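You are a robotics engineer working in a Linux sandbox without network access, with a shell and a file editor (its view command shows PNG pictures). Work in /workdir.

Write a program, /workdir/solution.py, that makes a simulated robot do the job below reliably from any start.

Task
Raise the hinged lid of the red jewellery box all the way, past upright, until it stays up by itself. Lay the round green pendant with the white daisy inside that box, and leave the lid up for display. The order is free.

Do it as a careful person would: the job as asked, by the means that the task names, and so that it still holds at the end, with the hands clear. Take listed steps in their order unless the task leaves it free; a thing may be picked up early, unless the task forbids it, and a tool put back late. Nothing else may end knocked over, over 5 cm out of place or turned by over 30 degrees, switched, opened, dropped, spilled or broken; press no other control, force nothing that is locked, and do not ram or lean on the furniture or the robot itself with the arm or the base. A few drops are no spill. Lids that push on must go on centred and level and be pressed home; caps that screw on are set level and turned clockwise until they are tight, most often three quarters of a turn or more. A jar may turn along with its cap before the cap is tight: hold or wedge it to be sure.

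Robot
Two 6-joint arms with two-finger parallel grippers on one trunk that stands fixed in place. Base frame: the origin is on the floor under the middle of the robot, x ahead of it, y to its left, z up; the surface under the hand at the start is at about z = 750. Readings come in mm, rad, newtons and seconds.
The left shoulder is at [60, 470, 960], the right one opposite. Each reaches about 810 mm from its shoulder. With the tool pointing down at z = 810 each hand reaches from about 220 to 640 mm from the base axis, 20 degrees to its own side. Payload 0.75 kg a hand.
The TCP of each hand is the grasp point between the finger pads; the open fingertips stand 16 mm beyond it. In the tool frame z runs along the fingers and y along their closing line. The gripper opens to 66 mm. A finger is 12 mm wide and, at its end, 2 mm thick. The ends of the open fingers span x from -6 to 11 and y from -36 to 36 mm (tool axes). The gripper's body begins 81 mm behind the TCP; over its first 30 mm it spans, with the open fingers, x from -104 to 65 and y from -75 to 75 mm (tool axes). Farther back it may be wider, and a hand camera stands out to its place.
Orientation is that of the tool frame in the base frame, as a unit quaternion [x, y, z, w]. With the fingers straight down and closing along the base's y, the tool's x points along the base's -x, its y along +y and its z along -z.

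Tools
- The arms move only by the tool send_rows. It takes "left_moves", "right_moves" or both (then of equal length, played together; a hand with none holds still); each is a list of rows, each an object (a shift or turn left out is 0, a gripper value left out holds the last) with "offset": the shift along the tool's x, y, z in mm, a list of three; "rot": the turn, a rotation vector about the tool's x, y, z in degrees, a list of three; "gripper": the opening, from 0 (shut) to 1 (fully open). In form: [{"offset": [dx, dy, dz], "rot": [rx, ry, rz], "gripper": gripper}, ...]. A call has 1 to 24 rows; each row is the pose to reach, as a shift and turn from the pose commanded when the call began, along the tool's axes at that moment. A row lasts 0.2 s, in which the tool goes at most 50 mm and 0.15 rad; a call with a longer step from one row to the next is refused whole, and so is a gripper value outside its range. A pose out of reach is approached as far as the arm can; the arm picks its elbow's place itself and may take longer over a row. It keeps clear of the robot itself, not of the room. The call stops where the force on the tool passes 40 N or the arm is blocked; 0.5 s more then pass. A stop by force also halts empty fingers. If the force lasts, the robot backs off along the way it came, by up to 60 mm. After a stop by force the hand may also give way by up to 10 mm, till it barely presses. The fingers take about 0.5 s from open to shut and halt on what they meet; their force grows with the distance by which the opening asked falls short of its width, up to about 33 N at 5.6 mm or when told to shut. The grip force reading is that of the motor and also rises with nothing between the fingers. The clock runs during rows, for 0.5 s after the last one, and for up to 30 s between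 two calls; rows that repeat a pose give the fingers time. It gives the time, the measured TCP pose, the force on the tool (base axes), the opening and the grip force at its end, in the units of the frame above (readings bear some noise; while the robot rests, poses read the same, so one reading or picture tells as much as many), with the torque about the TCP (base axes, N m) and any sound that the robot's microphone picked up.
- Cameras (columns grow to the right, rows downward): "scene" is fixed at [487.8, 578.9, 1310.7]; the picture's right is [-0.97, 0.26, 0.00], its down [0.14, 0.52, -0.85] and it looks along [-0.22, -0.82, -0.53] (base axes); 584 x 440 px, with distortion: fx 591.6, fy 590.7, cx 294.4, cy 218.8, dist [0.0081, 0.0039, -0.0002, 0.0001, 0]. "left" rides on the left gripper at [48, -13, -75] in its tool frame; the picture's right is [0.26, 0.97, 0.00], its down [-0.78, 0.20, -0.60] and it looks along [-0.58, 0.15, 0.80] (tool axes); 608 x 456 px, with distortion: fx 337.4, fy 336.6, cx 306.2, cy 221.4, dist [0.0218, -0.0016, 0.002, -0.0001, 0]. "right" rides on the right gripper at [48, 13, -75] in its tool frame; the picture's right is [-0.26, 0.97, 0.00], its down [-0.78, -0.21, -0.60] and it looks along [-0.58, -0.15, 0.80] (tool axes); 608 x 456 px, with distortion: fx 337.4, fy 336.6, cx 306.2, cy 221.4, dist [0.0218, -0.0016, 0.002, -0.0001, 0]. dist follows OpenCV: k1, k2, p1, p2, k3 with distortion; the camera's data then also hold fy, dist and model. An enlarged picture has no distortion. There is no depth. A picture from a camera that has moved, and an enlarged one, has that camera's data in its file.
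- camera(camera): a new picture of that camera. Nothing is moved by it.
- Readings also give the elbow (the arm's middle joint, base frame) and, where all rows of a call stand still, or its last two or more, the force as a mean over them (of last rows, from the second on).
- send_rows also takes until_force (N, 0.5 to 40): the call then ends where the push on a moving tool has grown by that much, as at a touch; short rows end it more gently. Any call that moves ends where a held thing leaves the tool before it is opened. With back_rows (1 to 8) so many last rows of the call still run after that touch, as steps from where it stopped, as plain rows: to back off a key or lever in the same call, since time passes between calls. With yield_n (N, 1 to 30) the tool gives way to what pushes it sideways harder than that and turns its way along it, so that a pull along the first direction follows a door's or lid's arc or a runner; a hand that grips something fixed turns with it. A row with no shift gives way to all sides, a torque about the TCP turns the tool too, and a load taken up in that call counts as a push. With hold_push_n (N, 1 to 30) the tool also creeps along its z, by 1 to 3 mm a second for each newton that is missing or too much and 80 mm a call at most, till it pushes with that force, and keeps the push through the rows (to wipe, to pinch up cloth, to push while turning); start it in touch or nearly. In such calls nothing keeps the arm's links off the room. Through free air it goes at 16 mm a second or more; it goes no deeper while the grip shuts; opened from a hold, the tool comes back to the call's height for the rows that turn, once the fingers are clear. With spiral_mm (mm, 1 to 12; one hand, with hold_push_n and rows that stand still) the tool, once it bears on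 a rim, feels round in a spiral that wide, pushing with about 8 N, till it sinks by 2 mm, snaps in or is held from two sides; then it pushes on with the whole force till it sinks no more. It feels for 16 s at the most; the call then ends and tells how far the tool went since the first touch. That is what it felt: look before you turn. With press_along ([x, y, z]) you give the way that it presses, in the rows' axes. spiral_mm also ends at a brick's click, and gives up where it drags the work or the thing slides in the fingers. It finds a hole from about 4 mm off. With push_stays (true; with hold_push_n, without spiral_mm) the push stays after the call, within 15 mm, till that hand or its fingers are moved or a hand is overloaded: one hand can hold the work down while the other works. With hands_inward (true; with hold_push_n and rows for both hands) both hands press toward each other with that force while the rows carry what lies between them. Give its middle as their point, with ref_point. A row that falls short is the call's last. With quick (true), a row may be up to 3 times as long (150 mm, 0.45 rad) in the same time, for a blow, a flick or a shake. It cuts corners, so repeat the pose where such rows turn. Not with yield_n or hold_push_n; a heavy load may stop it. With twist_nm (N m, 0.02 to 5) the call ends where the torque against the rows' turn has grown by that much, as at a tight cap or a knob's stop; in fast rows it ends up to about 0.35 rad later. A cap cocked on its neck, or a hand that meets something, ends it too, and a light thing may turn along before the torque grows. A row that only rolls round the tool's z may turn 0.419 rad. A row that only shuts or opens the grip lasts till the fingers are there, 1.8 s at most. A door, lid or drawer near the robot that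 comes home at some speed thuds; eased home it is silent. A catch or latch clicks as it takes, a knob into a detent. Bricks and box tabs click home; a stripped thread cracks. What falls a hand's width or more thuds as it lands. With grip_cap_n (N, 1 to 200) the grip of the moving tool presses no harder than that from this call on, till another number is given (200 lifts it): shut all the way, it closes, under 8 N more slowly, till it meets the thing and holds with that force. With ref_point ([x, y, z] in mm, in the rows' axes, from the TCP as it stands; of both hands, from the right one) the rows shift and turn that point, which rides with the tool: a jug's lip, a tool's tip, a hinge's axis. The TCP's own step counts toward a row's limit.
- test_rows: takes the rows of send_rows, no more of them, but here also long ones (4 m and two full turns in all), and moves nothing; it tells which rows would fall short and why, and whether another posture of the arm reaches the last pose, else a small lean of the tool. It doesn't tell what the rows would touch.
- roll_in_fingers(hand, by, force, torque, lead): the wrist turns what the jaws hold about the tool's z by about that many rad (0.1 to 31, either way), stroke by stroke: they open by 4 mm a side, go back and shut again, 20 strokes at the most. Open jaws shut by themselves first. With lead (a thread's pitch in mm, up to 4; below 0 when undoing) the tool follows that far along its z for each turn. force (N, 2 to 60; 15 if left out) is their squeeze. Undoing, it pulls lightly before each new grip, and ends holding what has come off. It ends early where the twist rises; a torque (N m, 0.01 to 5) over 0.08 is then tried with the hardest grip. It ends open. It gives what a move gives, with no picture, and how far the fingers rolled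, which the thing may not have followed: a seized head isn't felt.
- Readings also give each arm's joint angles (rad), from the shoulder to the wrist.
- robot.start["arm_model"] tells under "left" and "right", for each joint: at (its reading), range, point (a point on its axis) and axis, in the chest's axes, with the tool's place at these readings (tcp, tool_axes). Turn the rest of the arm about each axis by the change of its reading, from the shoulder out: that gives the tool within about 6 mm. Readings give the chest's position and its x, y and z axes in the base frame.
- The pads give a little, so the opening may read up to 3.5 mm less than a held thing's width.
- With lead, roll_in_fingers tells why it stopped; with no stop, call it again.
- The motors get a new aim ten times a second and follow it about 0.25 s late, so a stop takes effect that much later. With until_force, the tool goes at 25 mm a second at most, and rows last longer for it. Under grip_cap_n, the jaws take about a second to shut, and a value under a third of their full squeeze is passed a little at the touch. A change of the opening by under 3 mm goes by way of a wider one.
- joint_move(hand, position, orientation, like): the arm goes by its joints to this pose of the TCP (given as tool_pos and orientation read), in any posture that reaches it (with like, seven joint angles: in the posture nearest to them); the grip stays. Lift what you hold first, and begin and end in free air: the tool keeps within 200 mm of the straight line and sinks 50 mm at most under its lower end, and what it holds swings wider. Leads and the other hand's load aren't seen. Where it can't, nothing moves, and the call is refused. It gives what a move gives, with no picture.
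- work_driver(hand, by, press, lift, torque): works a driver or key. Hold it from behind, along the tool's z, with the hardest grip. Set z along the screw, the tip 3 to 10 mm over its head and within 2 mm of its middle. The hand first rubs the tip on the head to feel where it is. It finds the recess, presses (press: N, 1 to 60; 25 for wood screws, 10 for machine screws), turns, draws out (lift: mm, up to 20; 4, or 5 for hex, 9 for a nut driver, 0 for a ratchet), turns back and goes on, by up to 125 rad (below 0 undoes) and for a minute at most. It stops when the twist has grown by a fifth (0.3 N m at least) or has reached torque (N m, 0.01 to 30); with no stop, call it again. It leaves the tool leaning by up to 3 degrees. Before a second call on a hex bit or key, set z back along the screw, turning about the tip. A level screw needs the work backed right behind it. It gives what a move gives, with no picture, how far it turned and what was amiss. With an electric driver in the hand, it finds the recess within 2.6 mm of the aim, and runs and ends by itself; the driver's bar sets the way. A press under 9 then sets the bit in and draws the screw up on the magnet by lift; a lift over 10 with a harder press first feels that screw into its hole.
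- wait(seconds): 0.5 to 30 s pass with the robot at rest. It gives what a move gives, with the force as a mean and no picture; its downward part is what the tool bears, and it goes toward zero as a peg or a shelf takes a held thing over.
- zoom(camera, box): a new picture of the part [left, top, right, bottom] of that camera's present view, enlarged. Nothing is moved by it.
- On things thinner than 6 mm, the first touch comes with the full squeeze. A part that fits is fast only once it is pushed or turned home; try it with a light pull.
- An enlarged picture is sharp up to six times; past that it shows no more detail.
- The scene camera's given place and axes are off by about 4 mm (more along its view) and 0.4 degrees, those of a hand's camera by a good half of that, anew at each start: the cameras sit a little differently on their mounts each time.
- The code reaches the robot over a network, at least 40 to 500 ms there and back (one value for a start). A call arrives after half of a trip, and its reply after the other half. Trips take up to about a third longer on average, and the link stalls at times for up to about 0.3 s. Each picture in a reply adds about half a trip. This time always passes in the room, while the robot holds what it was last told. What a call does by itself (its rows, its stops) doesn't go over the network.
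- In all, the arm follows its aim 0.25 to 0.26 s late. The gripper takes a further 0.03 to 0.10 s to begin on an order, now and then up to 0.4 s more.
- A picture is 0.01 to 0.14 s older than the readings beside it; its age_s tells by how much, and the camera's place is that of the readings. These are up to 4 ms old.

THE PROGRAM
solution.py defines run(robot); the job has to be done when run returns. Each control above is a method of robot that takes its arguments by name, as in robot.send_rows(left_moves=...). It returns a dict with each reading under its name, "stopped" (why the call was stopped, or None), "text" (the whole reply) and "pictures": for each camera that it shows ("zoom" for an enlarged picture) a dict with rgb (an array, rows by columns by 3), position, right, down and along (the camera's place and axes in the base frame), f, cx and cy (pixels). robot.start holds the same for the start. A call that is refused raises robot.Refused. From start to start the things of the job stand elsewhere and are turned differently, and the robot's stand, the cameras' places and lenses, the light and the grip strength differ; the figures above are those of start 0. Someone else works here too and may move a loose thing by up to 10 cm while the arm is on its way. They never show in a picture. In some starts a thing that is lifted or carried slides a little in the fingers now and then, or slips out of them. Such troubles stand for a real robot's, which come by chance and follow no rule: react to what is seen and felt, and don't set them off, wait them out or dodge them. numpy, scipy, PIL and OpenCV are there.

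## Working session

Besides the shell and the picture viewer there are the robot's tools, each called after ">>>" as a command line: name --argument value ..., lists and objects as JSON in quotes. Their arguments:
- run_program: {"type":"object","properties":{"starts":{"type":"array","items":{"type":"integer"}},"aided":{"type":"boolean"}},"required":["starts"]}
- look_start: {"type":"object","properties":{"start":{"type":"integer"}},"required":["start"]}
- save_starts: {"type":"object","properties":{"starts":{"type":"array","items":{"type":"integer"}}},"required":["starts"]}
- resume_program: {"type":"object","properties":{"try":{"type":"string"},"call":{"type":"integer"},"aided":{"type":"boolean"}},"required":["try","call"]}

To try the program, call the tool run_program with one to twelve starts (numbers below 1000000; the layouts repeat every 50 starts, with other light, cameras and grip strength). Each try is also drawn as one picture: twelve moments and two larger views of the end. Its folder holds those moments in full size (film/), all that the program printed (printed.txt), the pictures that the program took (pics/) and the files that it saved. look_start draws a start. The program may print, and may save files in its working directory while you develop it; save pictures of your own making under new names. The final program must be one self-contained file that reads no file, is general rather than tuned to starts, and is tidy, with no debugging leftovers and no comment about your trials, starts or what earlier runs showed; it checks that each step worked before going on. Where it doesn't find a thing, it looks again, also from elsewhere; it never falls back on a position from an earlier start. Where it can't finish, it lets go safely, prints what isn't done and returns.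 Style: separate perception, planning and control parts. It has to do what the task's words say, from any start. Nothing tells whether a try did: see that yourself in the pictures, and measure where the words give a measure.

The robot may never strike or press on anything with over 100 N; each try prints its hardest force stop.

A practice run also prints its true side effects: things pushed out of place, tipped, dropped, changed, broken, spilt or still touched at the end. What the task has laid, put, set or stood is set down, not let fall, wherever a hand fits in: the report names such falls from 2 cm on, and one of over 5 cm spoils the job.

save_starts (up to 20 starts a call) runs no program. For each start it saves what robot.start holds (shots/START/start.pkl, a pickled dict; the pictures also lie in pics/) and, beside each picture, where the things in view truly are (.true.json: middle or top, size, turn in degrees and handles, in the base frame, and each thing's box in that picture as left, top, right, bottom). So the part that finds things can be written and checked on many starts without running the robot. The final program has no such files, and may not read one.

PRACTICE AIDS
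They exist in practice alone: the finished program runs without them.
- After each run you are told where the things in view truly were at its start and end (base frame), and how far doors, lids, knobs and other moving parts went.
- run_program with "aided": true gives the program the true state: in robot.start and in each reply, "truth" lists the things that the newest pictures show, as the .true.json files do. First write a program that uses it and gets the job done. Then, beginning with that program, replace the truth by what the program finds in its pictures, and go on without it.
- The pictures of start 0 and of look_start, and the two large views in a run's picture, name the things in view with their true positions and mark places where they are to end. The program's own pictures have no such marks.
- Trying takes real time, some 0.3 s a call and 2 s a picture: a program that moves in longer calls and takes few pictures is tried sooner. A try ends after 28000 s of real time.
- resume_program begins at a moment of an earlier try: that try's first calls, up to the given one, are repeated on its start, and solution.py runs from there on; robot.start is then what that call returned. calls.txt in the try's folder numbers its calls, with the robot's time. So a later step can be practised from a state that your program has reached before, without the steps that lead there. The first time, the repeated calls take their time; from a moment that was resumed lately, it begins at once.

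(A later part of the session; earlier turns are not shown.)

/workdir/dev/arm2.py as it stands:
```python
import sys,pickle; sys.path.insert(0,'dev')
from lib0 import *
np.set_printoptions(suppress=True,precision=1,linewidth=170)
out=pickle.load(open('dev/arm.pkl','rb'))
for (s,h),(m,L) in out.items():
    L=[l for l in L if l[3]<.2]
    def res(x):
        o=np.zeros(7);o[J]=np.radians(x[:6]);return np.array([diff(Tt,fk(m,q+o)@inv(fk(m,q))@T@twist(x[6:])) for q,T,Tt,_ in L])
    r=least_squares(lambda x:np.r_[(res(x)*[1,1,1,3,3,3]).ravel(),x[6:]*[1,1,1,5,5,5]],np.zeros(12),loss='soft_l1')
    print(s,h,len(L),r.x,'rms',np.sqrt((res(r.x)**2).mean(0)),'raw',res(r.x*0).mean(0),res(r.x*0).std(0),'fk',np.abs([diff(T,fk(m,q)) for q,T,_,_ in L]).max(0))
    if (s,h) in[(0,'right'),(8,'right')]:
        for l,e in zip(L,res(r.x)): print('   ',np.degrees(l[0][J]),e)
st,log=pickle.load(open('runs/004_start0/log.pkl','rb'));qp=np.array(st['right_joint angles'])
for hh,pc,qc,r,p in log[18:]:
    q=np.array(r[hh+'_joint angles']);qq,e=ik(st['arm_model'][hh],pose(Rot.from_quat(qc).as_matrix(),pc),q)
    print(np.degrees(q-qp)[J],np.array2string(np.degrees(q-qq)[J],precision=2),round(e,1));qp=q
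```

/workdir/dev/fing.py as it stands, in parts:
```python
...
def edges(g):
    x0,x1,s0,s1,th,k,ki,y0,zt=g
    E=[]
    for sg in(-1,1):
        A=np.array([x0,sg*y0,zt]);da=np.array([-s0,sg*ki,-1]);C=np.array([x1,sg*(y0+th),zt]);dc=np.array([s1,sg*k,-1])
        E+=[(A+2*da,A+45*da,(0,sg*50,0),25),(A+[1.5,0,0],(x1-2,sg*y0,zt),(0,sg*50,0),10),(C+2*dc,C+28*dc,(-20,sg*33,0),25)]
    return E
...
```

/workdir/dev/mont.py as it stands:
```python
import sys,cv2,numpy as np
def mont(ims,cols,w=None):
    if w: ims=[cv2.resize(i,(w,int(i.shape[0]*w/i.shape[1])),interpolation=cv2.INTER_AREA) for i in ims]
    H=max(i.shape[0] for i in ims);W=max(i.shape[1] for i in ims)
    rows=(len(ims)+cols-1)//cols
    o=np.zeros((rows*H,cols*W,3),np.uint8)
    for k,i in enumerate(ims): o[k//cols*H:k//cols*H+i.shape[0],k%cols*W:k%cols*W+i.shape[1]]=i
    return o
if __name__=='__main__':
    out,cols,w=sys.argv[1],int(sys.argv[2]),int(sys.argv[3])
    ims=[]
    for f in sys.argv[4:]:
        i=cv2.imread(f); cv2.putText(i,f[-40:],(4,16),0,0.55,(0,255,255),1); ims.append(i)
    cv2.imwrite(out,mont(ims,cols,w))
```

View /workdir/dev/m.png

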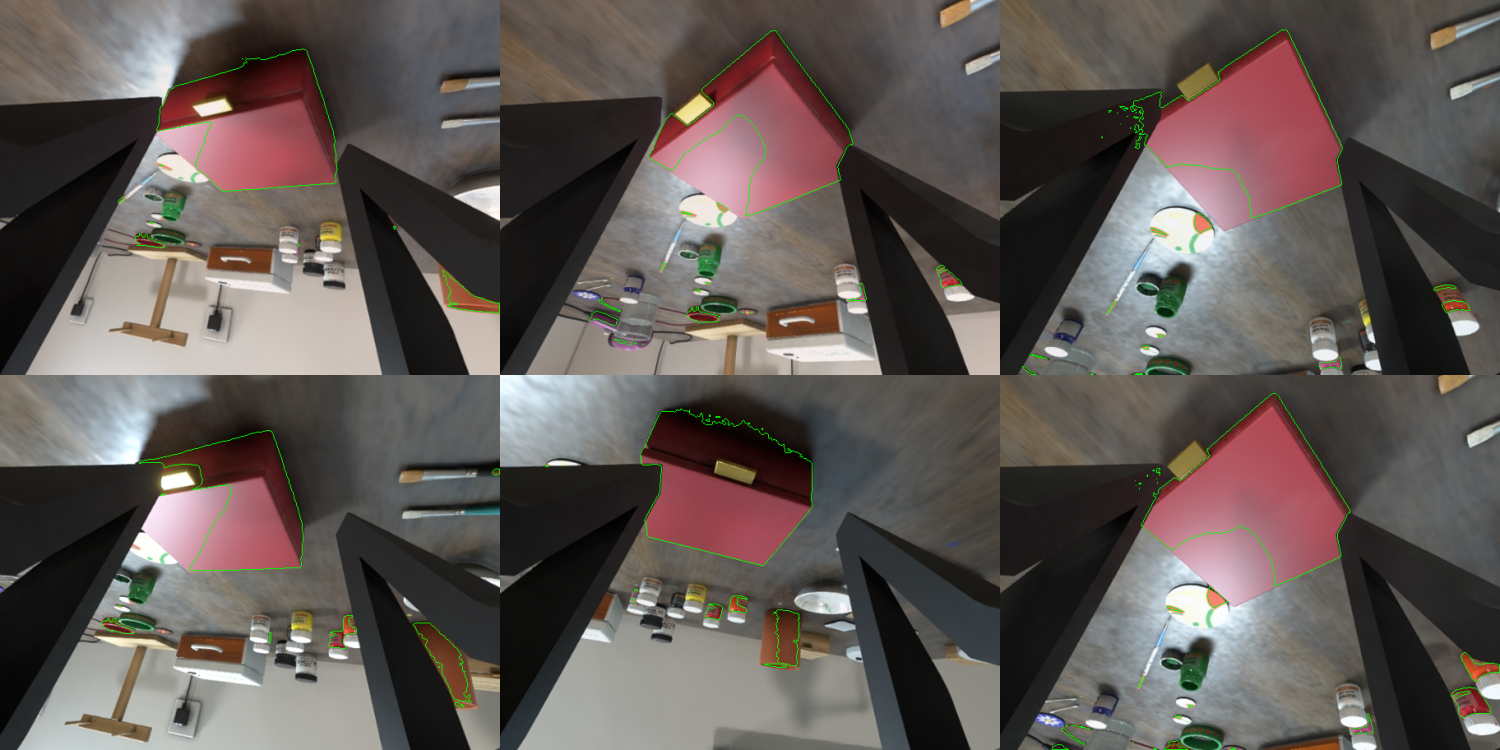

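```bash
cd /workdir; mkdir -p src; cat > src/a_head.py <<'E'
"""Open the red jewellery box and lay the green daisy pendant inside it.

The scene camera says roughly where the box and the pendant are. Each hand
then measures its own true pose from their outlines in its camera, pinches the
lid's brass tab and swings it over, and carries the pendant by its rim.

Units are mm and degrees; joint angles are in rad. A pose is a 4 x 4 matrix.
"""
from collections import namedtuple

import cv2
import numpy as np
from scipy.optimize import least_squares
from scipy.spatial.transform import Rotation

# --------------------------------------------------------------------------
# Shapes and geometry
# --------------------------------------------------------------------------

TABLE_Z = 750.0
SIDE = {"left": 1, "right": -1}

# Box frame: origin under its middle, x from the tab to the hinge, z up.
BODY = ((-50, -55, 0), (50, 55, 34))
LID = ((-50, -55, 34), (50, 55, 42))
TAB = ((-62, -14, 35), (-50, 14, 39))
HINGE = np.array([51.0, 0.0, 34.0])
INSIDE_HALF = np.array([42.0, 47.0])
FLOOR_HEIGHT = 5.0
RIM_HEIGHT = 34.0
EDGE_RADIUS = 1.5
LID_STOP = 105.0

PENDANT_RADIUS = 24.0
PENDANT_THICKNESS = 3.0

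# Tool frame: the middle between the ends of the fingers.
FINGERTIP = np.array([3.3, 0.0, 16.0])
FINGERTIP_HALF_WIDTH = 5.0
FULL_GAP = 66.0

inverse = np.linalg.inv


class Failure(Exception):
    """A step that cannot be completed."""


def pose(rotation, position):
    matrix = np.eye(4)
    matrix[:3, :3] = rotation
    matrix[:3, 3] = position
    return matrix


def turn(vector):
    """Rotation matrix of a rotation vector in degrees."""
    return cv2.Rodrigues(np.radians(np.asarray(vector, float)))[0]


def turn_vector(rotation):
    return Rotation.from_matrix(rotation).as_rotvec(degrees=True)


def apply(transform, points):
    return np.asarray(points, float) @ transform[:3, :3].T + transform[:3, 3]


def shifted(transform, shift):
    return pose(transform[:3, :3], transform[:3, 3] + shift)


def nudged(transform, change):
    """The pose shifted by change[:3] and turned in place by change[3:]."""
    return pose(turn(change[3:]) @ transform[:3, :3], transform[:3, 3] + change[:3])


def difference(goal, start):
    """The change that nudges start onto goal."""
    return np.r_[goal[:3, 3] - start[:3, 3], turn_vector(goal[:3, :3] @ start[:3, :3].T)]


def unit(vectors):
    return vectors / (np.linalg.norm(vectors, axis=-1, keepdims=True) + 1e-12)


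def corners(block, inset=0.0):
    low, high = np.add(block[0], inset), np.subtract(block[1], inset)
    return np.array(np.meshgrid(*zip(low, high))).reshape(3, -1).T


def box_pose(x, y, yaw, z=TABLE_Z):
    return pose(turn([0, 0, yaw]), [x, y, z])


def yaw_of(box):
    return np.degrees(np.arctan2(box[1, 0], box[0, 0]))


def lid_pose(angle):
    """Takes points of the shut lid to their place at this angle (box frame)."""
    rotation = turn([0, angle, 0])
    return pose(rotation, HINGE - rotation @ HINGE)


E
cat > src/b_see.py <<'E'
# --------------------------------------------------------------------------
# Perception
# --------------------------------------------------------------------------

class View:
    """A picture with its camera model; the camera frame is right, down, along."""

    def __init__(self, picture):
        self.rgb = cv2.GaussianBlur(np.asarray(picture["rgb"], np.float32), (0, 0), 0.8)
        axes = np.column_stack([picture[name] for name in ("right", "down", "along")])
        self.pose = pose(Rotation.from_matrix(axes).as_matrix(), picture["position"])
        self.f = picture["f"]
        self.matrix = np.array([[self.f, 0, picture["cx"]],
                                [0, picture.get("fy", self.f), picture["cy"]],
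                                [0, 0, 1.0]])
        self.distortion = np.array(picture.get("dist", np.zeros(5)), float)
        self.hidden = np.zeros(self.rgb.shape[:2], bool)

    def rays(self, pixels):
        """Unit rays through pixels, in the camera frame."""
        pixels = np.asarray(pixels, float).reshape(-1, 1, 2)
        if not len(pixels):
            return np.zeros((0, 3))
        flat = cv2.undistortPoints(pixels, self.matrix, self.distortion).reshape(-1, 2)
        return unit(np.column_stack([flat, np.ones(len(flat))]))

    def pixels(self, points, camera=None):
        """Pixels of points, given in the same frame as the camera's pose."""
        seen = apply(inverse(self.pose if camera is None else camera), points).reshape(-1, 3)
        seen[:, 2] = np.maximum(seen[:, 2], 1.0)
        return cv2.projectPoints(seen, np.zeros(3), np.zeros(3), self.matrix,
                                 self.distortion)[0].reshape(-1, 2)

    def region(self, points, camera=None, grow=0):
        """Mask of the pixels that the hull of these points covers."""
        mask = np.zeros(self.hidden.shape, np.uint8)
        hull = cv2.convexHull(np.rint(self.pixels(points, camera).clip(-9e3, 9e3)).astype(np.int32))
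        cv2.fillConvexPoly(mask, hull, 1)
        return grown(mask, grow)


def on_level(camera, rays, height):
    """Where camera rays meet a level plane."""
    directions = rays @ camera[:3, :3].T
    reach = (height - camera[2, 3]) / np.minimum(directions[:, 2:], -1e-3)
    return camera[:3, 3] + reach * directions


def grown(mask, pixels):
    disc = cv2.getStructuringElement(cv2.MORPH_ELLIPSE, (2 * pixels + 1,) * 2)
    return cv2.dilate(mask.astype(np.uint8), disc) > 0


def blobs(mask, least_area):
    """Connected parts of a mask, the largest first."""
    count, labels, stats, _ = cv2.connectedComponentsWithStats(mask.astype(np.uint8))
    order = sorted(range(1, count), key=lambda i: -stats[i, cv2.CC_STAT_AREA])
    return [labels == i for i in order if stats[i, cv2.CC_STAT_AREA] >= least_area]


def crimson(view):
    """Mask of the box's colour, and a channel in which its edges stand out."""
    r, g, b = view.rgb.transpose(2, 0, 1)
    channel = r + b - 2 * g
    mask = (channel > 5 + 0.08 * (r + g + b)) & (g - b < 0.2 * (r - g)) & (r - b > 0.1 * (r - g))
    return mask & ~view.hidden, channel


def brass(view):
    r, g, b = view.rgb.transpose(2, 0, 1)
    channel = g - b
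    mask = (channel > np.minimum(6 + 0.27 * g, 45)) & (np.abs(r - g) < 0.8 * channel)
    return mask & ~view.hidden, channel


def green(view):
    r, g, b = view.rgb.transpose(2, 0, 1)
    channel = g - (r + b) / 2
    mask = (channel > 5 + 0.1 * g) & (g - r > 0.08 * g) & (g - b > 0.08 * g)
    return mask & ~view.hidden, channel


def profiles(image, points, normals, steps):
    """The image sampled along each point's normal."""
    where = (points[:, None] + normals[:, None] * steps[:, None]).astype(np.float32)
    return cv2.remap(image, where[..., 0], where[..., 1], cv2.INTER_LINEAR,
                     borderMode=cv2.BORDER_REPLICATE)


def steepest(points, normals, steps, slope):
    """The points moved along their normals to where the slope peaks."""
    weight = np.maximum(slope, 0) ** 4 + 1e-12
    return points + normals * ((weight * steps).sum(1) / weight.sum(1))[:, None]


def outline(view, mask, channel, skip=None, count=300):
    """Rays to the sharp, unhidden parts of a mask's outer edge."""
    blocked = grown(view.hidden, 3) if skip is None else grown(view.hidden, 3) | skip
    blocked[:4] = blocked[-4:] = blocked[:, :4] = blocked[:, -4:] = True
    steps = np.arange(-4, 4.1, 0.5)
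    found = [np.zeros((0, 2))]
    for contour in cv2.findContours(mask.astype(np.uint8), cv2.RETR_EXTERNAL,
                                    cv2.CHAIN_APPROX_NONE)[0]:
        points = contour[:, 0]
        if len(points) < 20:
            continue
        along = np.roll(points, -4, 0) - np.roll(points, 4, 0)
        normals = unit(np.column_stack([-along[:, 1], along[:, 0]]))
        values = profiles(channel, points, normals, steps)
        slope = -np.gradient(values, 0.5, axis=1)
        sharp = slope.max(1) > np.maximum(2.5, 0.1 * values.max(1))
        keep = sharp & ~blocked[points[:, 1], points[:, 0]]
        found.append(steepest(points, normals, steps, slope)[keep])
    found = np.vstack(found)
    return view.rays(found[::max(1, len(found) // count)])


def outside_block(block, to_camera, rays, radius):
    """The angle by which each ray passes outside a block with rounded edges."""
    points = apply(to_camera, corners(block, radius))
    flat = points[:, :2] / np.maximum(points[:, 2:], 1.0)
    starts = points[cv2.convexHull(flat.astype(np.float32), returnPoints=False).ravel()]
    ends = np.roll(starts, -1, 0)
    along = unit(ends - starts)
    foot = starts - along * (starts * along).sum(1, keepdims=True)
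    planes = unit(np.cross(ends, starts)) - radius * foot / (foot ** 2).sum(1, keepdims=True)
    return (rays @ planes.T).max(1)


def softened(errors, scale):
    """Residuals whose squares follow a Cauchy loss."""
    return np.sign(errors) * scale * np.sqrt(np.log1p((errors / scale) ** 2))


class BoxOutline:
    """The edges of the box and of its tab in one picture."""

    def __init__(self, view, blob):
        self.view = view
        self.brass, self.brass_channel = brass(view)
        self.edge = outline(view, blob, crimson(view)[1], skip=grown(self.brass, 4))
        self.tab_edge = np.zeros((0, 3))

    def find_tab(self, camera, box, angle):
        """Adopts the brass patch that lies where this pose puts the tab."""
        expected = self.view.region(apply(box @ lid_pose(angle), corners(TAB, -3)), camera)
        for patch in blobs(self.brass, 0.15 * expected.sum() + 10):
            if (patch & expected).sum() > 0.6 * patch.sum():
                self.tab_edge = outline(self.view, patch, self.brass_channel, count=60)
                return

    def errors(self, camera, box, angle):
        """How far, in pixels, each edge point lies from the model's outline."""
        body = inverse(camera) @ box
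        lid = body @ lid_pose(angle)
        red = np.minimum(outside_block(BODY, body, self.edge, EDGE_RADIUS),
                         outside_block(LID, lid, self.edge, EDGE_RADIUS))
        return self.view.f * np.r_[red, outside_block(TAB, lid, self.tab_edge, 0.8)]


def finger_edges(view, mount):
    """Tool-frame points on the open fingers' outline, their pixels and normals."""
    points, pixels, normals = [], [], []
    for side in (-1, 1):
        for start, end, count in (((-2.3, 33.5, 14), (-17.4, 37.5, -29), 25),
                                  ((6.3, 33.3, 16), (-0.1, 33.3, 16), 10),
                                  ((14.2, 46.7, -12), (8.7, 36.3, 14), 25)):
            points.append(np.linspace(start, end, count) * [1, side, 1])
            pixels.append(view.pixels(points[-1], mount))
            along = unit(pixels[-1][-1] - pixels[-1][0])
            normals.append(np.tile([-side * along[1], side * along[0]], (count, 1)))
    return np.vstack(points), np.vstack(pixels), np.vstack(normals)


def finger_hull(gap, side):
    """Corners of one finger in the tool frame."""
    shape = np.array([[-1.6, 0, 16], [8.3, 0, 16], [-1.6, 2.4, 16], [8.3, 2.4, 16],
                      [-25, 6.4, -49], [32, 6.4, -49], [-16, 28, -49], [22.5, 28, -49]])
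    return (shape + [0, gap / 2, 0]) * [1, side, 1]


def measure_mount(view, nominal):
    """A hand camera's pose in the tool frame, from the outline of the open
    fingers, and how well that outline showed (0 to 1)."""
    image = cv2.GaussianBlur(np.log(view.rgb + 20), (0, 0), 1.2)
    slope_x, slope_y = cv2.Sobel(image, -1, 1, 0) / 8, cv2.Sobel(image, -1, 0, 1) / 8
    points, pixels, normals = finger_edges(view, nominal)
    seen = apply(inverse(nominal), points)
    shifts = np.mgrid[-7:7.1:0.5, -7:7.1:0.5, -13.5:14:1.5].reshape(3, -1).T
    moved = seen - shifts[:, None]
    where = pixels + view.f * (moved[..., :2] / moved[..., 2:] - seen[:, :2] / seen[:, 2:])
    where = np.rint(where).astype(int).clip(0, np.array(image.shape[1::-1]) - 1)
    u, v = where[..., 0], where[..., 1]
    slope = (slope_x[v, u] * normals[:, :1] + slope_y[v, u] * normals[:, 1:]).max(2)
    scores = np.tanh(slope / 0.06).mean(1)

    def mount(change):
        return nominal @ pose(turn(change[3:]), change[:3])

    def residuals(change, edge, across):
        errors = ((finger_edges(view, mount(change))[1] - edge) * across).sum(1)
        return np.r_[softened(errors, 0.7), change / [3, 3, 6, 0.15, 0.15, 0.3]]

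    change = np.r_[shifts[scores.argmax()], 0, 0, 0]
    for width in (4, 2.5):
        _, pixels, normals = finger_edges(view, mount(change))
        steps = np.arange(-width, width + 0.1, 0.5)
        values = profiles(np.sqrt(view.rgb + 10), pixels, normals, steps)
        edge = steepest(pixels, normals, steps, np.linalg.norm(np.gradient(values, axis=1), axis=2))
        change = least_squares(residuals, change, args=(edge, normals)).x
    return mount(change), scores.max()


E
cat > src/c_kin.py <<'E'
class Kinematics:
    """One arm's six moving joints."""

    JOINTS = [0, 1, 3, 4, 5, 6]

    def __init__(self, start, hand):
        model = start["arm_model"][hand]
        chest = pose(np.transpose(start["chest axes"]), start["chest position"])
        self.rest = np.array(model["at"])[self.JOINTS]
        self.limits = np.array(model["range"])[self.JOINTS]
        self.points = apply(chest, model["point"])[self.JOINTS]
        self.axes = unit(np.array(model["axis"])[self.JOINTS] @ chest[:3, :3].T)
        tool = chest @ pose(np.transpose(model["tool_axes"]), model["tcp"])
        self.tool = pose(Rotation.from_matrix(tool[:3, :3]).as_matrix(), tool[:3, 3])
        self.shoulder = self.points[1]
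        self.wrist_in_tool = apply(inverse(self.tool), self.points[4])

    def chain(self, joints):
        """The tool's pose, and each joint's axis and place."""
        link, axes, places = np.eye(4), [], []
        for axis, point, angle in zip(self.axes, self.points, joints - self.rest):
            axes.append(link[:3, :3] @ axis)
            places.append(apply(link, point))
            rotation = cv2.Rodrigues(axis * angle)[0]
            link = link @ pose(rotation, point - rotation @ point)
        return link @ self.tool, np.array(axes), np.array(places)

    def forward(self, joints):
        return self.chain(joints)[0]

    def solve(self, goal, seed=None):
        """The joint angles near the seed that reach a pose, or None."""
        joints = np.array(self.rest if seed is None else seed, float)
        for _ in range(40):
            tool, axes, places = self.chain(joints)
            error = difference(goal, tool)
            if np.abs(error).max() < 0.01:
                inside = (joints > self.limits[:, 0] + 0.1) & (joints < self.limits[:, 1] - 0.1)
                return joints if inside.all() else None
            jacobian = np.vstack([np.cross(axes, tool[:3, 3] - places).T, np.degrees(axes).T])
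            step = np.linalg.solve(jacobian.T @ jacobian + np.eye(6), jacobian.T @ error)
            joints += step * min(1.0, 0.3 / np.abs(step).max())
        return None

    def stretch(self, tool):
        """The distance from shoulder to wrist with the tool at this pose."""
        return np.linalg.norm(apply(tool, self.wrist_in_tool) - self.shoulder)


E
cat > dev/dims.py <<'E'
import pickle,sys
exec(open('src/a_head.py').read()+open('src/b_see.py').read()+open('src/c_kin.py').read())
sys.path.insert(0,'dev')
np.set_printoptions(suppress=True,precision=2,linewidth=170)
D=[];out={}
for s,B in ((0,(440,20)),(6,(440,20)),(8,(390,20))):
    st,log=pickle.load(open(f'runs/004_start{s}/log.pkl','rb'));box=box_pose(*B,0)
    for h in('left','right'):
        v=View(st['pictures'][h]);M,sc=measure_mount(v,inverse(pose(Rotation.from_quat(st[h+'_orientation']).as_matrix(),st[h+'_tool_pos']))@v.pose);L=[]
        for hh,pc,qc,r,p in log:
            if hh!=h: continue
            v=View(p);T=pose(Rotation.from_quat(r[h+'_orientation']).as_matrix(),r[h+'_tool_pos'])
            v.hidden=v.region(finger_hull(66,1),M,3)|v.region(finger_hull(66,-1),M,3)
            o=BoxOutline(v,blobs(crimson(v)[0],100)[0]);x=np.zeros(6)
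            for c in(10,3,1):
                if c==1:o.find_tab(nudged(T,x)@M,box,0)
                x=least_squares(lambda x:np.r_[softened(o.errors(nudged(T,x)@M,box,0),c)*.4,x/[15,15,15,4,4,4]],x).x
            D.append([o,T,M,box,x,(s,h),np.array(r[h+'_joint angles'])])
        out[s,h]=(st['arm_model'][h],[])
def setg(g):
    global TAB,LID,BODY,EDGE_RADIUS
    TAB=((g[0],-g[1],g[2]),(g[8],g[1],g[3]));LID=((g[4],-g[7],34),(g[9],g[7],g[5]));EDGE_RADIUS=g[6];BODY=((-50,-55,g[10]),(50,55,34))
g0=np.array([-62,14,35,39,-50,42,1.5,55,-50,50,0.]);g=g0.copy();sg=np.array([3,3,3,3,.1,.3,1,.1,.5,.1,1])
def f(d,x): o,T,M,box=d[:4];return np.r_[softened(o.errors(nudged(T,x)@M,box,0),1)*.4,x/[15,15,15,4,4,4]]
for it in range(5):
    H=np.diag(1/sg**2);b=(g-g0)/sg**2
    for d in D:
        setg(g);R=least_squares(lambda x:f(d,x),d[4]);d[4]=R.x;Jg=[]
        for k in range(len(g)): setg(g+np.eye(len(g))[k]*.01);Jg.append((f(d,R.x)-R.fun)/.01)
        Jg=np.array(Jg).T;Jg-=R.jac@np.linalg.lstsq(R.jac,Jg,rcond=None)[0];H+=Jg.T@Jg;b+=Jg.T@R.fun
    g=g-np.linalg.solve(H,b);print(g)
print(np.sqrt(np.diag(inverse(H))));setg(g)
E=[abs(d[0].errors(nudged(d[1],d[4])@d[2],d[3],0)) for d in D]
print(np.sort([np.mean(e<1.5) for e in E])[:10],sum(len(d[0].tab_edge)>0 for d in D),len(D))
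for d in D: out[d[5]][1].append((d[6],d[1],nudged(d[1],d[4]),0))
pickle.dump(out,open('dev/arm.pkl','wb'))
E
time python3 dev/dims.py; python3 dev/arm2.py | grep rms | cut -c1-135
```

```text
[-61.31   8.48  42.06  39.39 -50.1   42.14   2.27  55.28 -50.69  50.18  -0.64]
[-61.09  10.02  38.78  38.67 -50.14  42.3    2.76  55.28 -50.97  50.19  -0.64]
[-61.2   11.54  37.66  38.5  -50.11  42.21   2.22  55.31 -50.5   50.22  -0.6 ]
[-61.22  11.8   37.43  38.51 -50.11  42.19   2.24  55.3  -50.42  50.21  -0.66]
[-61.22  11.85  37.36  38.5  -50.11  42.17   2.23  55.3  -50.4   50.2   -0.69]
[0.09 0.04 0.22 0.23 0.07 0.2  0.25 0.04 0.09 0.07 0.21]
[0.75 0.8  0.81 0.83 0.83 0.84 0.84 0.87 0.87 0.87] 89 108
0 left 18 [ 0.7 -0.7  0.9 -0.4 -2.4  3.2  1.4 -0.3 -0.4  0.1  0.  -0. ] rms [0.4 0.9 0.9 0.1 0.2 0.1] raw [-3.4 -5.8  2.2 -2.  -1.   2.
0 right 18 [-0.7 -0.2  0.1  2.   0.2 -3.5  0.6 -0.4 -0.2 -0.1 -0.1 -0. ] rms [0.3 0.3 0.3 0.1 0.1 0.1] raw [-0.2 -2.4  0.4  0.4  1.1  2
6 left 18 [-1.8 -0.2 -0.2  4.2  1.2  1.   0.4  0.2 -1.3  0.4  0.1 -0. ] rms [0.4 0.5 0.9 0.3 0.2 0.1] raw [ 1.9  6.   3.  -2.   3.9  4.
6 right 18 [ 0.7  0.4 -0.5 -1.8  0.3 -0.7  0.1  0.4 -0.7  0.1  0.  -0. ] rms [0.4 0.3 0.6 0.1 0.1 0.1] raw [-0.9  2.1  0.2 -1.2 -1.4  1
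8 left 18 [-0.8 -0.1  0.4  1.6 -0.1  0.3  0.5  0.3 -1.8  0.1 -0.  -0. ] rms [0.4 0.6 1.  0.2 0.3 0.1] raw [ 0.6  3.7  0.2 -0.7  1.4  1.
8 right 18 [-1.3 -0.  -0.   2.4  1.2  0.1 -0.1 -0.4 -0.6  0.1 -0.1 -0. ] rms [0.3 0.6 0.6 0.1 0.2 0.1] raw [ 3.4 -7.  -0.5 -0.   2.1 -2
real	0m36.527s
user	0m34.902s
sys	0m1.269s
```

```bash
cd /workdir; sed -i 's/^TAB = .*/TAB = ((-61.5, -12, 36), (-50, 12, 39))/' src/a_head.py
cat > src/b2_find.py <<'E'
BoxSight = namedtuple("BoxSight", "pose angle agreement")


def box_candidates(view, camera):
    """Crimson patches of about the shut box's size, with their places."""
    for blob in blobs(crimson(view)[0], 150):
        rows, columns = np.nonzero(blob & ~grown(~blob, 1))
        if len(rows) < 100:
            continue
        hull = cv2.convexHull(np.column_stack([columns, rows]))
        spots = on_level(camera, view.rays(hull), TABLE_Z + 28)[:, :2]
        middle, size, _ = cv2.minAreaRect(spots.astype(np.float32))
        if min(size) > 60 and max(size) < 230:
            yield blob, np.array(middle)


def find_box(view, camera):
    """The shut box as a camera of known pose sees it, or None."""
    best = None
    for blob, middle in box_candidates(view, camera):
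        seen = BoxOutline(view, blob)
        if len(seen.edge) < 60:
            continue
        per_mm = view.f / np.linalg.norm(camera[:3, 3] - [*middle, TABLE_Z])

        def residuals(place, scale, seen=seen, per_mm=per_mm):
            errors = seen.errors(camera, box_pose(*place), 0) / per_mm
            return np.r_[softened(errors, scale), (place[3] - TABLE_Z) / 2]

        fits = [least_squares(residuals, [*middle, yaw, TABLE_Z], args=(4,)) for yaw in (-35, 0, 35)]
        place = min(fits, key=lambda fit: fit.cost).x
        seen.find_tab(camera, box_pose(*place), 0)
        box = box_pose(*least_squares(residuals, place, args=(1.5,)).x)
        agreement = np.mean(np.abs(seen.errors(camera, box, 0)) < max(2 * per_mm, 1.5))
        if agreement > (0.5 if best is None else best.agreement):
            foot = on_level(camera, unit(apply(inverse(camera), [box[:3, 3]])), TABLE_Z)[0]
            best = BoxSight(pose(box[:3, :3], foot), 0.0, agreement)
    return best


class PendantOutline:
    """The rim of the pendant's painted face in one picture."""

    def __init__(self, view, face, middle):
        self.view = view
        self.middle = middle
        self.edge = outline(view, face, green(view)[1])

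    def errors(self, camera, middle):
        """How far, in pixels, each rim point lies from a level disc at middle."""
        spots = on_level(camera, self.edge, middle[2])
        off = np.linalg.norm(spots - middle, axis=1) - PENDANT_RADIUS
        return off * self.view.f / np.linalg.norm(middle - camera[:3, 3])


def find_pendant(view, camera, height):
    """The green disc with the white daisy, with its face at about this height."""
    mask = green(view)[0]
    best, best_error = None, 0.3
    for blob in blobs(~grown(~grown(mask, 2), 2), 25):
        hull = cv2.convexHull(np.column_stack(np.nonzero(blob)[::-1]))
        face = cv2.fillConvexPoly(np.zeros(blob.shape, np.uint8), hull, 1) > 0
        spots = on_level(camera, view.rays(hull), height)[:, :2].astype(np.float32)
        middle, radius = cv2.minEnclosingCircle(spots)
        roundness = cv2.contourArea(spots) / (np.pi * radius ** 2 + 1e-6)
        darkest = view.rgb.min(2)
        white = (darkest > 0.7 * view.rgb.max(2)) & (darkest > 1.2 * np.median(darkest[blob & mask]))
        error = abs(radius / PENDANT_RADIUS - 1)
        if error < best_error and roundness > 0.55 and 0.15 < white[face].mean() < 0.65:
            best, best_error = PendantOutline(view, face, np.r_[middle, height]), error
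    return best


class HandEye:
    """Learns from one hand's pictures where that hand truly is.

    The state holds the offsets of the six joint readings (degrees), the box's
    x, y and yaw, and the table's height. What these leave unexplained in the
    newest picture is kept as a small local correction.
    """

    LOCAL_SPREAD = np.array([0.8, 0.8, 1.0, 0.25, 0.25, 0.25])

    def __init__(self, kinematics, mount):
        self.kinematics = kinematics
        self.mount = mount
        self.state = np.r_[np.zeros(9), TABLE_Z]
        self.covariance = np.diag([1.2, 0.5, 0.7, 2.5, 1.8, 2.5, 7, 7, 0.7, 3]) ** 2
        self.local = np.zeros(6)

    @property
    def box(self):
        return box_pose(*self.state[6:])

    @property
    def table(self):
        return self.state[9]

    def expect_box(self, box, spread=(7, 7, 0.7)):
        """Forgets where the box was, and takes this pose as a first guess."""
        self.state[6:9] = *box[:2, 3], yaw_of(box)
        self.covariance[6:9] = self.covariance[:, 6:9] = 0
        self.covariance[6:9, 6:9] = np.diag(spread) ** 2

    def tool(self, joints):
        return nudged(self.kinematics.forward(joints + np.radians(self.state[:6])), self.local)

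    def camera(self, joints):
        return self.tool(joints) @ self.mount

    def joints_for(self, tool, seed):
        """The joint readings at which the hand truly has this pose, or None."""
        offsets = np.radians(self.state[:6])
        joints = self.kinematics.solve(nudged(tool, -self.local), seed + offsets)
        return None if joints is None else joints - offsets

    def _unpack(self, x, joints):
        state = self.state + np.linalg.cholesky(self.covariance) @ x[:10]
        tool = self.kinematics.forward(joints + np.radians(state[:6]))
        return nudged(tool, x[10:16] * self.LOCAL_SPREAD) @ self.mount, state, x[16:]

    def _fit(self, x, joints, errors, scale):
        """One robust fit. Each unknown in x counts in its own standard deviations."""
        def residuals(x):
            pixels = softened(errors(*self._unpack(x, joints)), scale)
            return np.r_[pixels * 7 / np.sqrt(len(pixels) * scale), x]

        return least_squares(residuals, x, method="lm", max_nfev=600)

    def _adopt(self, fit, joints):
        root = np.linalg.cholesky(self.covariance)
        self.state = self._unpack(fit.x, joints)[1]
        self.local = fit.x[10:16] * self.LOCAL_SPREAD
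        self.covariance = root @ inverse(fit.jac.T @ fit.jac)[:10, :10] @ root.T
        self.covariance += np.diag([0.05] * 6 + [1, 1, 0.3, 0.1]) ** 2

    def see_box(self, view, joints, angle, angle_spread):
        """Fits the box, with its lid near this angle. None if the picture disagrees."""
        points = np.vstack([corners(BODY), apply(lid_pose(angle), corners(LID))])
        expected = view.region(apply(self.box, points), self.camera(joints), 15)
        parts = [blob for blob in blobs(crimson(view)[0], 0.01 * expected.sum() + 50)
                 if (blob & expected).sum() > 0.4 * blob.sum()]
        if not parts:
            return None
        seen = BoxOutline(view, np.any(parts, axis=0))
        if len(seen.edge) < 100:
            return None

        def model(camera, state, extra):
            return camera, box_pose(*state[6:]), angle + angle_spread * extra[0]

        def errors(*unknowns):
            return seen.errors(*model(*unknowns))

        x = np.zeros(17)
        for scale in (12, 3):
            x = self._fit(x, joints, errors, scale).x
        seen.find_tab(*model(*self._unpack(x, joints)))
        fit = self._fit(x, joints, errors, 1)
        camera, box, lid = model(*self._unpack(fit.x, joints))
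        agreement = np.mean(np.abs(seen.errors(camera, box, lid)) < 2)
        trace("box", agreement, np.linalg.norm(fit.x), lid, len(seen.tab_edge), self._unpack(fit.x, joints)[1], fit.x[10:16] * self.LOCAL_SPREAD)
        if agreement < 0.6 or np.linalg.norm(fit.x) > 7:
            return None
        self._adopt(fit, joints)
        return BoxSight(box, lid, agreement)

    def see_pendant(self, view, joints, level=0.0):
        """The middle of the pendant's face as it lies at this level above the table."""
        top = level + PENDANT_THICKNESS
        seen = find_pendant(view, self.camera(joints), self.table + top)
        if seen is None or len(seen.edge) < 60:
            return None

        def model(camera, state, extra):
            return camera, np.r_[seen.middle[:2] + 40 * extra, state[9] + top]

        def errors(*unknowns):
            return seen.errors(*model(*unknowns))

        fit = self._fit(self._fit(np.zeros(18), joints, errors, 4).x, joints, errors, 1)
        camera, middle = model(*self._unpack(fit.x, joints))
        agreement = np.mean(np.abs(seen.errors(camera, middle)) < 2)
        trace("pendant", agreement, np.linalg.norm(fit.x), middle, self._unpack(fit.x, joints)[1], fit.x[10:16] * self.LOCAL_SPREAD)
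        if agreement < 0.6 or np.linalg.norm(fit.x) > 7:
            return None
        self._adopt(fit, joints)
        return middle


# --------------------------------------------------------------------------
# Planning
# --------------------------------------------------------------------------

def hand_pose(point, yaw, lean, grip=FINGERTIP):
    """The tool's pose with its grip point at a place. The fingers point down
    and lean towards the heading yaw; their closing line is level."""
    rotation = turn([0, 0, yaw]) @ turn([0, 180 - lean, 0])
    return pose(rotation, point - rotation @ grip)


E
cat > src/e_arm.py <<'E'
# --------------------------------------------------------------------------
# Control
# --------------------------------------------------------------------------

def joint_lag(joints, direction):
    """How far each soft joint rests from its command, by gravity and friction,
    after moving in a direction (-1 to 1)."""
    shoulder = np.degrees(joints[1])
    sag = np.array([0, 0.75 + 0.02 * shoulder, 0.4, 0, 0.1, 0])
    friction = np.array([0.15, 0.88 + 0.007 * shoulder, 0.4, 0.15, 0.22, 0.15])
    return np.radians(sag - friction * direction)


class Arm:
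    """Moves one hand to true poses and takes its pictures."""

    ROW_TIME = 0.2
    MAX_ROWS = 24

    def __init__(self, robot, hand):
        self.robot, self.hand = robot, hand
        self.kinematics = Kinematics(robot.start, hand)
        self.read(robot.start)
        self.home = self.kinematics.forward(self.joints)
        view = View(robot.start["pictures"][hand])
        self.nominal_mount = inverse(self.home) @ view.pose
        mount, self.mount_score = measure_mount(view, self.nominal_mount)
        self.eye = HandEye(self.kinematics, mount)
        self.command = self.joints.copy()
        self.command_known = False

    def read(self, reply):
        self.joints = np.array(reply[f"{self.hand}_joint angles"])[Kinematics.JOINTS]
        self.gap = reply[f"{self.hand}_finger_gap"]
        self.stopped = reply["stopped"]
        self.reply = reply  #DEV

    @property
    def tool(self):
        return self.eye.tool(self.joints)

    @property
    def tip(self):
        return apply(self.tool, FINGERTIP)

    def look(self):
        """A new picture from this hand, with the fingers marked as hidden."""
        view = View(self.robot.camera(camera=self.hand)["pictures"][self.hand])
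        joints = self.kinematics.solve(view.pose @ inverse(self.nominal_mount), self.joints)
        if joints is not None:
            self.joints = joints
        if self.mount_score < 0.8 and self.gap > FULL_GAP - 0.5:
            mount, score = measure_mount(view, self.nominal_mount)
            if score > self.mount_score:
                self.eye.mount, self.mount_score = mount, score
        for side in (-1, 1):
            view.hidden |= view.region(finger_hull(self.gap, side), self.eye.mount, 3)
        keep(self, view)
        return view

    def solve(self, tool, seed):
        joints = self.eye.joints_for(tool, seed)
        if joints is None:
            raise Failure(f"the {self.hand} hand cannot reach {np.round(tool[:3, 3])}")
        return joints

    def jump(self, tool):
        """Goes through free air by the robot's own joint move."""
        goal = self.solve(tool, self.kinematics.rest)
        command = goal - joint_lag(goal, np.clip((goal - self.joints) / 0.01, -1, 1))
        aim = self.kinematics.forward(command)
        self.read(self.robot.joint_move(
            hand=self.hand, position=aim[:3, 3].tolist(),
            orientation=Rotation.from_matrix(aim[:3, :3]).as_quat().tolist(),
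            like=np.insert(command, 2, 0).tolist()))
        self.note_command(command, absolute=True)
        trace("jump", self.hand, self.tip, difference(tool, self.tool), self.stopped)

    def note_command(self, command, absolute=False):
        """Rows count from the last command, which a stop leaves uncertain."""
        self.command = self.joints.copy() if self.stopped else command
        self.command_known = not self.stopped and (absolute or self.command_known)

    def send(self, commands, gap=None, **options):
        """Plays joint commands, one a row. False if the robot stopped them."""
        for first in range(0, len(commands), self.MAX_ROWS):
            batch = commands[first:first + self.MAX_ROWS]
            origin = inverse(self.kinematics.forward(self.command))
            rows = []
            for command in batch:
                step = origin @ self.kinematics.forward(command)
                rows.append({"offset": step[:3, 3].tolist(),
                             "rot": turn_vector(step[:3, :3]).tolist()})
                if gap is not None:
                    rows[-1]["gripper"] = float(np.clip(gap / FULL_GAP, 0, 1))
            self.read(self.robot.send_rows(**{f"{self.hand}_moves": rows}, **options))
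            self.note_command(batch[-1])
            if self.stopped:
                return False
        return True

    def follow(self, poses, speed, gap=None):
        """Goes along straight lines through true poses, at a speed in mm/s."""
        joints, last = self.joints, self.tool
        lag = self.joints - self.command
        commands = []
        for goal in poses:
            change = difference(goal, last)
            rows = max(np.linalg.norm(change[:3]) / (speed * self.ROW_TIME),
                       np.linalg.norm(change[3:]) / 5, 1)
            for share in np.linspace(0, 1, int(np.ceil(rows)) + 1)[1:]:
                target = self.solve(nudged(last, share * change), joints)
                lag = np.clip(lag - 12 * (target - joints),
                              joint_lag(target, 1), joint_lag(target, -1))
                commands += self.steps(commands[-1] if commands else self.command, target - lag)
                joints = target
            last = goal
        done = self.send(commands, gap)
        trace("follow", self.hand, self.tip, difference(last, self.tool), self.gap, self.reply[self.hand + "_contact_force"], self.stopped)
        return done

    def steps(self, start, end):
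        """Joint commands from start to end, none too long for one row."""
        change = difference(self.kinematics.forward(end), self.kinematics.forward(start))
        count = int(max(np.linalg.norm(change[:3]) / 45, np.linalg.norm(change[3:]) / 7.5)) + 1
        return list(np.linspace(start, end, count + 1)[1:])

    def settle(self, goal, tolerance=1.2):
        """Nudges the joints that friction has left short of a true pose."""
        for _ in range(5):
            if np.linalg.norm(apply(goal, FINGERTIP) - self.tip) < tolerance:
                break
            target = self.solve(goal, self.joints)
            error = target - self.joints
            lag = self.joints - self.command
            lag = np.where(error > 0, np.minimum(lag, joint_lag(target, 1)),
                           np.maximum(lag, joint_lag(target, -1)))
            command = np.where(np.abs(error) > 0.0013, target - lag, self.command)
            if not self.send(self.steps(self.command, command)):
                break
            trace("settle", self.hand, self.tip, difference(goal, self.tool))
        return np.linalg.norm(apply(goal, FINGERTIP) - self.tip)

    def set_gap(self, gap, force=200, rows=3):
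        self.send([self.command] * rows, gap, grip_cap_n=force)
        trace("gap", self.hand, self.tip, self.gap, self.reply[self.hand + "_grasp_force"], self.stopped)


E
cat > dev/trace.py <<'E'
import pickle, copy
_kept=[0]
def trace(*a):
    def f(x):
        if isinstance(x,(np.ndarray,list,tuple)): return '['+' '.join('%.1f'%v for v in np.ravel(x))+']'
        if isinstance(x,(float,np.floating)): return '%.2f'%x
        return '' if x is None else str(x)
    open('trace.txt','a').write(' '.join(f(x) for x in a)+'\n')
def keep(arm,view):
    v=copy.copy(view); v.rgb=view.rgb.astype(np.float16); e=arm.eye
    pickle.dump(dict(view=v.__dict__,hand=arm.hand,joints=arm.joints,gap=arm.gap,kin=arm.kinematics.__dict__,eye={k:x for k,x in e.__dict__.items() if k!='kinematics'}),open('look%02d.pkl'%_kept[0],'wb'))
    trace('look',_kept[0],arm.hand,arm.reply['t']); _kept[0]+=1
E
cat > dev/exp1.py <<'E'
PINCH=FINGERTIP-[0,0,4]
def run(robot):
    arms={h:Arm(robot,h) for h in SIDE}
    scene=View(robot.start['pictures']['scene'])
    def Z(X,w):
        c=scene.pixels(X)[0]; return View(robot.zoom(camera='scene',box=[int(c[0]-w),int(c[1]-w*.75),int(c[0]+w),int(c[1]+w*.75)])['pictures']['zoom'])
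    box=find_box(scene,scene.pose).pose; trace(box[:3,3],yaw_of(box))
    arms['right'].jump(hand_pose(np.array([280,-330,960]),30,0))
    a=arms['left']; a.eye.expect_box(box)
    def P(angle,lean,d=(0,0,0)): return a.eye.box@hand_pose(apply(lid_pose(angle),[-59.5,0,37.5])+d,0,lean,PINCH)
    a.jump(P(0,5,(-30,0,90))); a.send([a.command])
    a.eye.see_box(a.look(),a.joints,0,.3)
    a.follow([P(0,30,(-25,0,25))],80)
    a.eye.see_box(a.look(),a.joints,0,.3)
    a.follow([P(0,30,(-2,0,0))],40,gap=44)
    a.eye.see_box(a.look(),a.joints,0,.3)
    a.settle(P(0,30)); Z(a.tip,50)
    a.set_gap(0,5,8); Z(a.tip,50); a.look()
    for lo,hi in((0,20),(20,50),(50,80),(80,100)):
        a.follow([P(x,30) for x in np.arange(lo+5,hi+1,5)],50); Z(box[:3,3]+[0,0,70],100)
    a.look()
    a.set_gap(66); Z(box[:3,3]+[0,0,70],100); print(a.reply['text'][-300:])
    a.follow([P(100,30,(-50,0,10)),P(0,20,(-40,0,90))],80)
    a.eye.see_box(a.look(),a.joints,103,5)
    Z(box[:3,3]+[0,0,70],100)
E
cat src/a_head.py dev/trace.py src/b_see.py src/b2_find.py src/c_kin.py src/e_arm.py dev/exp1.py > solution.py
cat > dev/scn.py <<'E'
import pickle,sys,json,time
exec(''.join(open('src/'+f).read() for f in['a_head.py','b_see.py','b2_find.py']))
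np.set_printoptions(suppress=True,precision=1,linewidth=170)
for s in range(40):
    st=pickle.load(open(f'shots/{s}/start.pkl','rb'));T={t['name']:t for c in('left','right','scene') for t in json.load(open(f'shots/{s}/pics/000_{c}.true.json'))['things']}
    v=View(st['pictures']['scene']);b=find_box(v,v.pose);p=find_pendant(v,v.pose,753)
    print(s,b and '%s %.1f %.2f'%(b.pose[:2,3]-T['red jewellery box']['centre'][:2],yaw_of(b.pose),b.agreement),p and p.middle[:2]-T['daisy pendant']['centre'][:2],end=' | ' if s%2==0 else '\n')
E
python3 dev/scn.py
```

```text
0 [-0.6 -8.6] 0.5 1.00 [ -1.9 -11. ] | 1 [ 8.3 -8.1] 0.0 1.00 [ 9.9 -4.5]
2 [-10.2   2.7] -0.0 0.92 [-9.3  3.5] | 3 [ 0.3 -3.4] -0.4 1.00 [ 0.2 -3.1]
4 [-4.8  2.8] -0.1 0.95 [-6.1  5.6] | 5 [3.8 6.1] 0.2 1.00 [1.1 4. ]
6 [1.  2.4] -0.1 1.00 [1.5 3.5] | 7 [-1.8  1.2] -0.3 1.00 [-1.5  2.8]
8 [-4.8  2.4] 0.3 1.00 [-4.7  1.2] | 9 [ 5.5 -7.8] 0.0 0.94 [ 2.8 -6.1]
10 [ 1.7 -0.6] 0.1 1.00 [ 2.8 -2.2] | 11 [ 2.3 -3.4] -0.1 0.96 [ 2.7 -4.7]
12 [-8.8 -1.9] 0.1 1.00 [-9.2 -1.8] | 13 [-1.2  9.6] -0.0 1.00 [1.1 9.5]
14 [-5.2 -6.1] -0.2 0.96 [-4.4 -6.5] | 15 [ 1.9 -0.4] -0.0 1.00 [3.3 2. ]
16 [-3.3  1.4] -0.1 1.00 [-4.4  3.5] | 17 [-0.9 -6.8] -0.3 1.00 [-1.9 -5.3]
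18 [ 5.2 14.1] -0.1 0.99 [ 4.1 11.9] | 19 [4.2 0.5] -0.2 1.00 [4.4 2.7]
20 [3.6 1.5] -0.4 0.96 [3.2 3.5] | 21 [1.2 3.9] 0.0 1.00 [-0.5  3.4]
22 [12.6  4.4] 0.2 1.00 [8.4 1.1] | 23 [-1.1  1.3] -0.3 1.00 [0.2 4.1]
24 [ 8.8 -9.5] 0.1 0.96 [12.9 -7.4] | 25 [ 6.3 -3.1] 0.2 1.00 [ 7.9 -3.7]
26 [-13.4   4.9] -0.0 1.00 [-12.1   1.6] | 27 [ 0.9 -3.5] -0.3 1.00 [2.2 0.9]
28 [-2.1 -5.4] 0.1 0.97 [-2.9 -5.5] | 29 [-2.3  5. ] 0.1 0.91 [-1.6  4.9]
30 [ 1.9 -2.4] 0.5 0.99 [ 3.7 -1.9] | 31 [1.1 2.6] 0.2 1.00 [0.9 2. ]
32 [ 7.8 -0.1] 0.5 0.98 [ 8.8 -1. ] | 33 [-0.8 -4.2] 0.2 0.96 [ 1.3 -5. ]
34 [5.4 4.8] -0.0 0.96 [6.6 4.8] | 35 [7.7 2.1] -0.2 1.00 [11.5  3.9]
36 [-1.7  0.6] -0.6 1.00 [-1.9 -0.4] | 37 [7.6 3.9] 0.1 1.00 [10.7  7. ]
38 [-0.6 -5. ] -0.4 1.00 [-2.  -4.6] | 39 [11.6 -4.6] -0.2 1.00 [16.5 -0.9]
```

>>> run_program --starts '[8]' --aided true

```text
start 8: the program ran to its end; ended at 36 s after 29 calls; force stops 0; side effects: none; picture: runs/006_start8/film.png
truly, at the start (base frame, mm): red jewellery box lid middle [389.0, 20.0, 788.0], turned to -0.0 degrees (shut 0.0, open 105.0); daisy pendant middle [348.0, -134.0, 751.0], turned -100.0 degrees; red jewellery box inside top [390.0, 20.0, 755.0], turned -90.0 degrees; flat paint brush middle [405.0, 235.0, 754.0], turned -98.0 degrees; resin brush middle [438.0, 235.0, 753.0], turned -94.0 degrees; red jewellery box middle [390.0, 20.0, 767.0], turned -90.0 degrees; mixing dish middle [540.0, 200.0, 763.0], turned -60.0 degrees; yellow pendant middle [480.0, 460.0, 805.0], turned -90.0 degrees; square pendant blank middle [600.0, 310.0, 752.0], turned -84.0 degrees; half-painted pendant middle [450.0, -101.0, 751.0], turned -90.0 degrees; banding wheel middle [480.0, 460.0, 798.0], turned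 to -0.0 degrees (shut 0.0, open 360.0); orange paint jar lid middle [664.0, 103.0, 785.0], turned -124.0 degrees; green paint jar middle [518.0, -170.0, 768.0], turned -98.0 degrees; fine paint brush middle [486.0, -220.0, 753.0], turned 117.0 degrees; green paint jar lid middle [502.0, -197.0, 755.0], turned -90.0 degrees; orange paint jar middle [664.0, 103.0, 768.0], turned -124.0 degrees
truly, at the end (base frame, mm): red jewellery box lid middle [463.0, 20.0, 835.0], turned to 94.8 degrees (shut 0.0, open 105.0); daisy pendant middle [348.0, -134.0, 751.0], turned -100.0 degrees; red jewellery box inside top [403.0, 20.0, 755.0], turned -90.0 degrees; red jewellery box middle [403.0, 20.0, 767.0], turned -90.0 degrees; half-painted pendant middle [450.0, -101.0, 751.0], turned -90.0 degrees; flat paint brush middle [405.0, 235.0, 754.0], turned -98.0 degrees; wooden liner brush middle [415.0, -445.0, 753.0], turned 103.0 degrees; blue paint jar lid middle [525.0, -375.0, 785.0], turned -80.0 degrees; fine paint brush middle [486.0, -220.0, 753.0], turned 117.0 degrees; green paint jar middle [518.0, -170.0, 768.0], turned -98.0 degrees; blue paint jar middle [525.0, -375.0, 768.0], turned -80.0 degrees; cotton bud middle [485.0, -460.0, 752.0], turned 70.0 degrees; green paint jar lid middle [502.0, -197.0, 755.0], turned -90.0 degrees; mixing dish middle [540.0, 200.0, 763.0], turned -60.0 degrees; sponge middle [430.0, -600.0, 766.0]; yellow paint jar lid middle [655.0, 28.0, 785.0], turned -68.0 degrees
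truly, parts that move: red jewellery box lid turns from 0 (shut) to 105 (open) degrees: -0 at the start, -0 to 94.8 on the way, 94.8 at the end; banding wheel turns from 0 (shut) to 360 (open) degrees: -0 at the start, -0 to -0 on the way, -0 at the end
gap: 66.1
right_grasp_force: 0.0
right_joint angles: [0.562, -0.272, 0.0, 2.145, 0.002, 1.265, 0.038]
right_elbow: [40.1, -482.5, 1264.8]
left joints allow a turn about the tool's z of: [4.189, -1.92]
chest position: [-0.0, -0.0, 959.9]
chest axes: [[1.0, 0.0, 0.0], [0.0, 1.0, 0.0], [0.0, 0.0, 1.0]]
```

```bash
cd /workdir; d=$(ls -d runs/* | tail -1); cat $d/trace.txt; python3 dev/mont.py dev/m.png 4 450 $(ls $d/pics/*.png | tail -12)
```

```text
[385.2 22.4 750.0] 0.27
jump right [281.4 -328.8 959.8] [-1.4 -1.3 0.2 0.1 0.0 -0.0] 
jump left [295.6 21.9 873.7] [0.4 0.1 -0.1 -0.0 -0.0 0.2] 
look 0 left 5.00
box 1.00 1.03 0.04 106 [-0.2 -0.0 0.1 1.4 0.2 1.3 387.5 18.8 0.2 750.0] [-0.0 0.0 -0.0 -0.0 0.0 0.0]
follow left [304.0 17.8 810.8] [0.9 0.5 -1.7 0.4 -0.2 -0.2] 66.10 [2.4 -4.1 5.0] 
look 1 left 7.70
box 1.00 0.96 0.15 76 [-0.4 -0.0 0.2 1.6 0.0 0.9 388.6 18.0 0.2 749.5] [-0.1 0.2 0.0 0.0 0.0 0.0]
follow left [327.9 16.6 783.5] [1.1 1.2 -0.1 0.4 -0.4 -0.2] 44.00 [-6.5 13.1 5.7] 
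look 2 left 10.20
box 0.98 0.85 0.13 67 [-0.4 -0.0 0.3 1.7 -0.0 0.8 388.5 18.3 0.2 748.9] [0.0 0.0 0.2 0.0 0.1 -0.0]
settle left [330.0 17.0 782.6] [1.0 1.1 0.3 -0.1 -0.0 0.3]
settle left [332.7 17.8 783.5] [-1.6 0.3 -0.6 -0.1 0.2 0.0]
settle left [330.5 18.5 783.2] [0.5 -0.4 -0.3 0.0 -0.1 -0.2]
gap left [329.0 18.1 783.3] 23.70 5.90 
look 3 left 18.20
follow left [337.7 17.7 819.1] [1.2 0.3 1.4 0.1 -0.1 -0.0] 24.10 [0.5 -0.2 -9.6] 
follow left [373.6 18.2 866.5] [-0.4 -0.0 -0.2 0.1 -0.1 0.0] 24.20 [-4.0 7.0 -7.9] 
follow left [423.2 18.0 887.5] [2.5 0.4 1.4 -0.1 -0.3 0.0] 24.10 [-11.1 19.6 -2.5] 
follow left [461.2 16.9 887.2] [2.9 1.5 0.4 0.2 -0.3 0.2] 24.10 [-13.2 20.6 -1.9] 
look 4 left 28.10
gap left [462.3 17.7 887.8] 65.80 0.00 
follow left [287.8 18.5 871.8] [2.6 -0.6 0.9 0.0 0.0 0.0] 65.80 [6.5 -19.8 -2.7] 
look 5 left 34.80
box 0.78 5.87 98.57 85 [-0.2 -0.1 -0.2 2.2 0.7 0.7 392.6 17.6 0.5 750.8] [-2.2 0.1 0.3 0.0 0.3 0.0]
```

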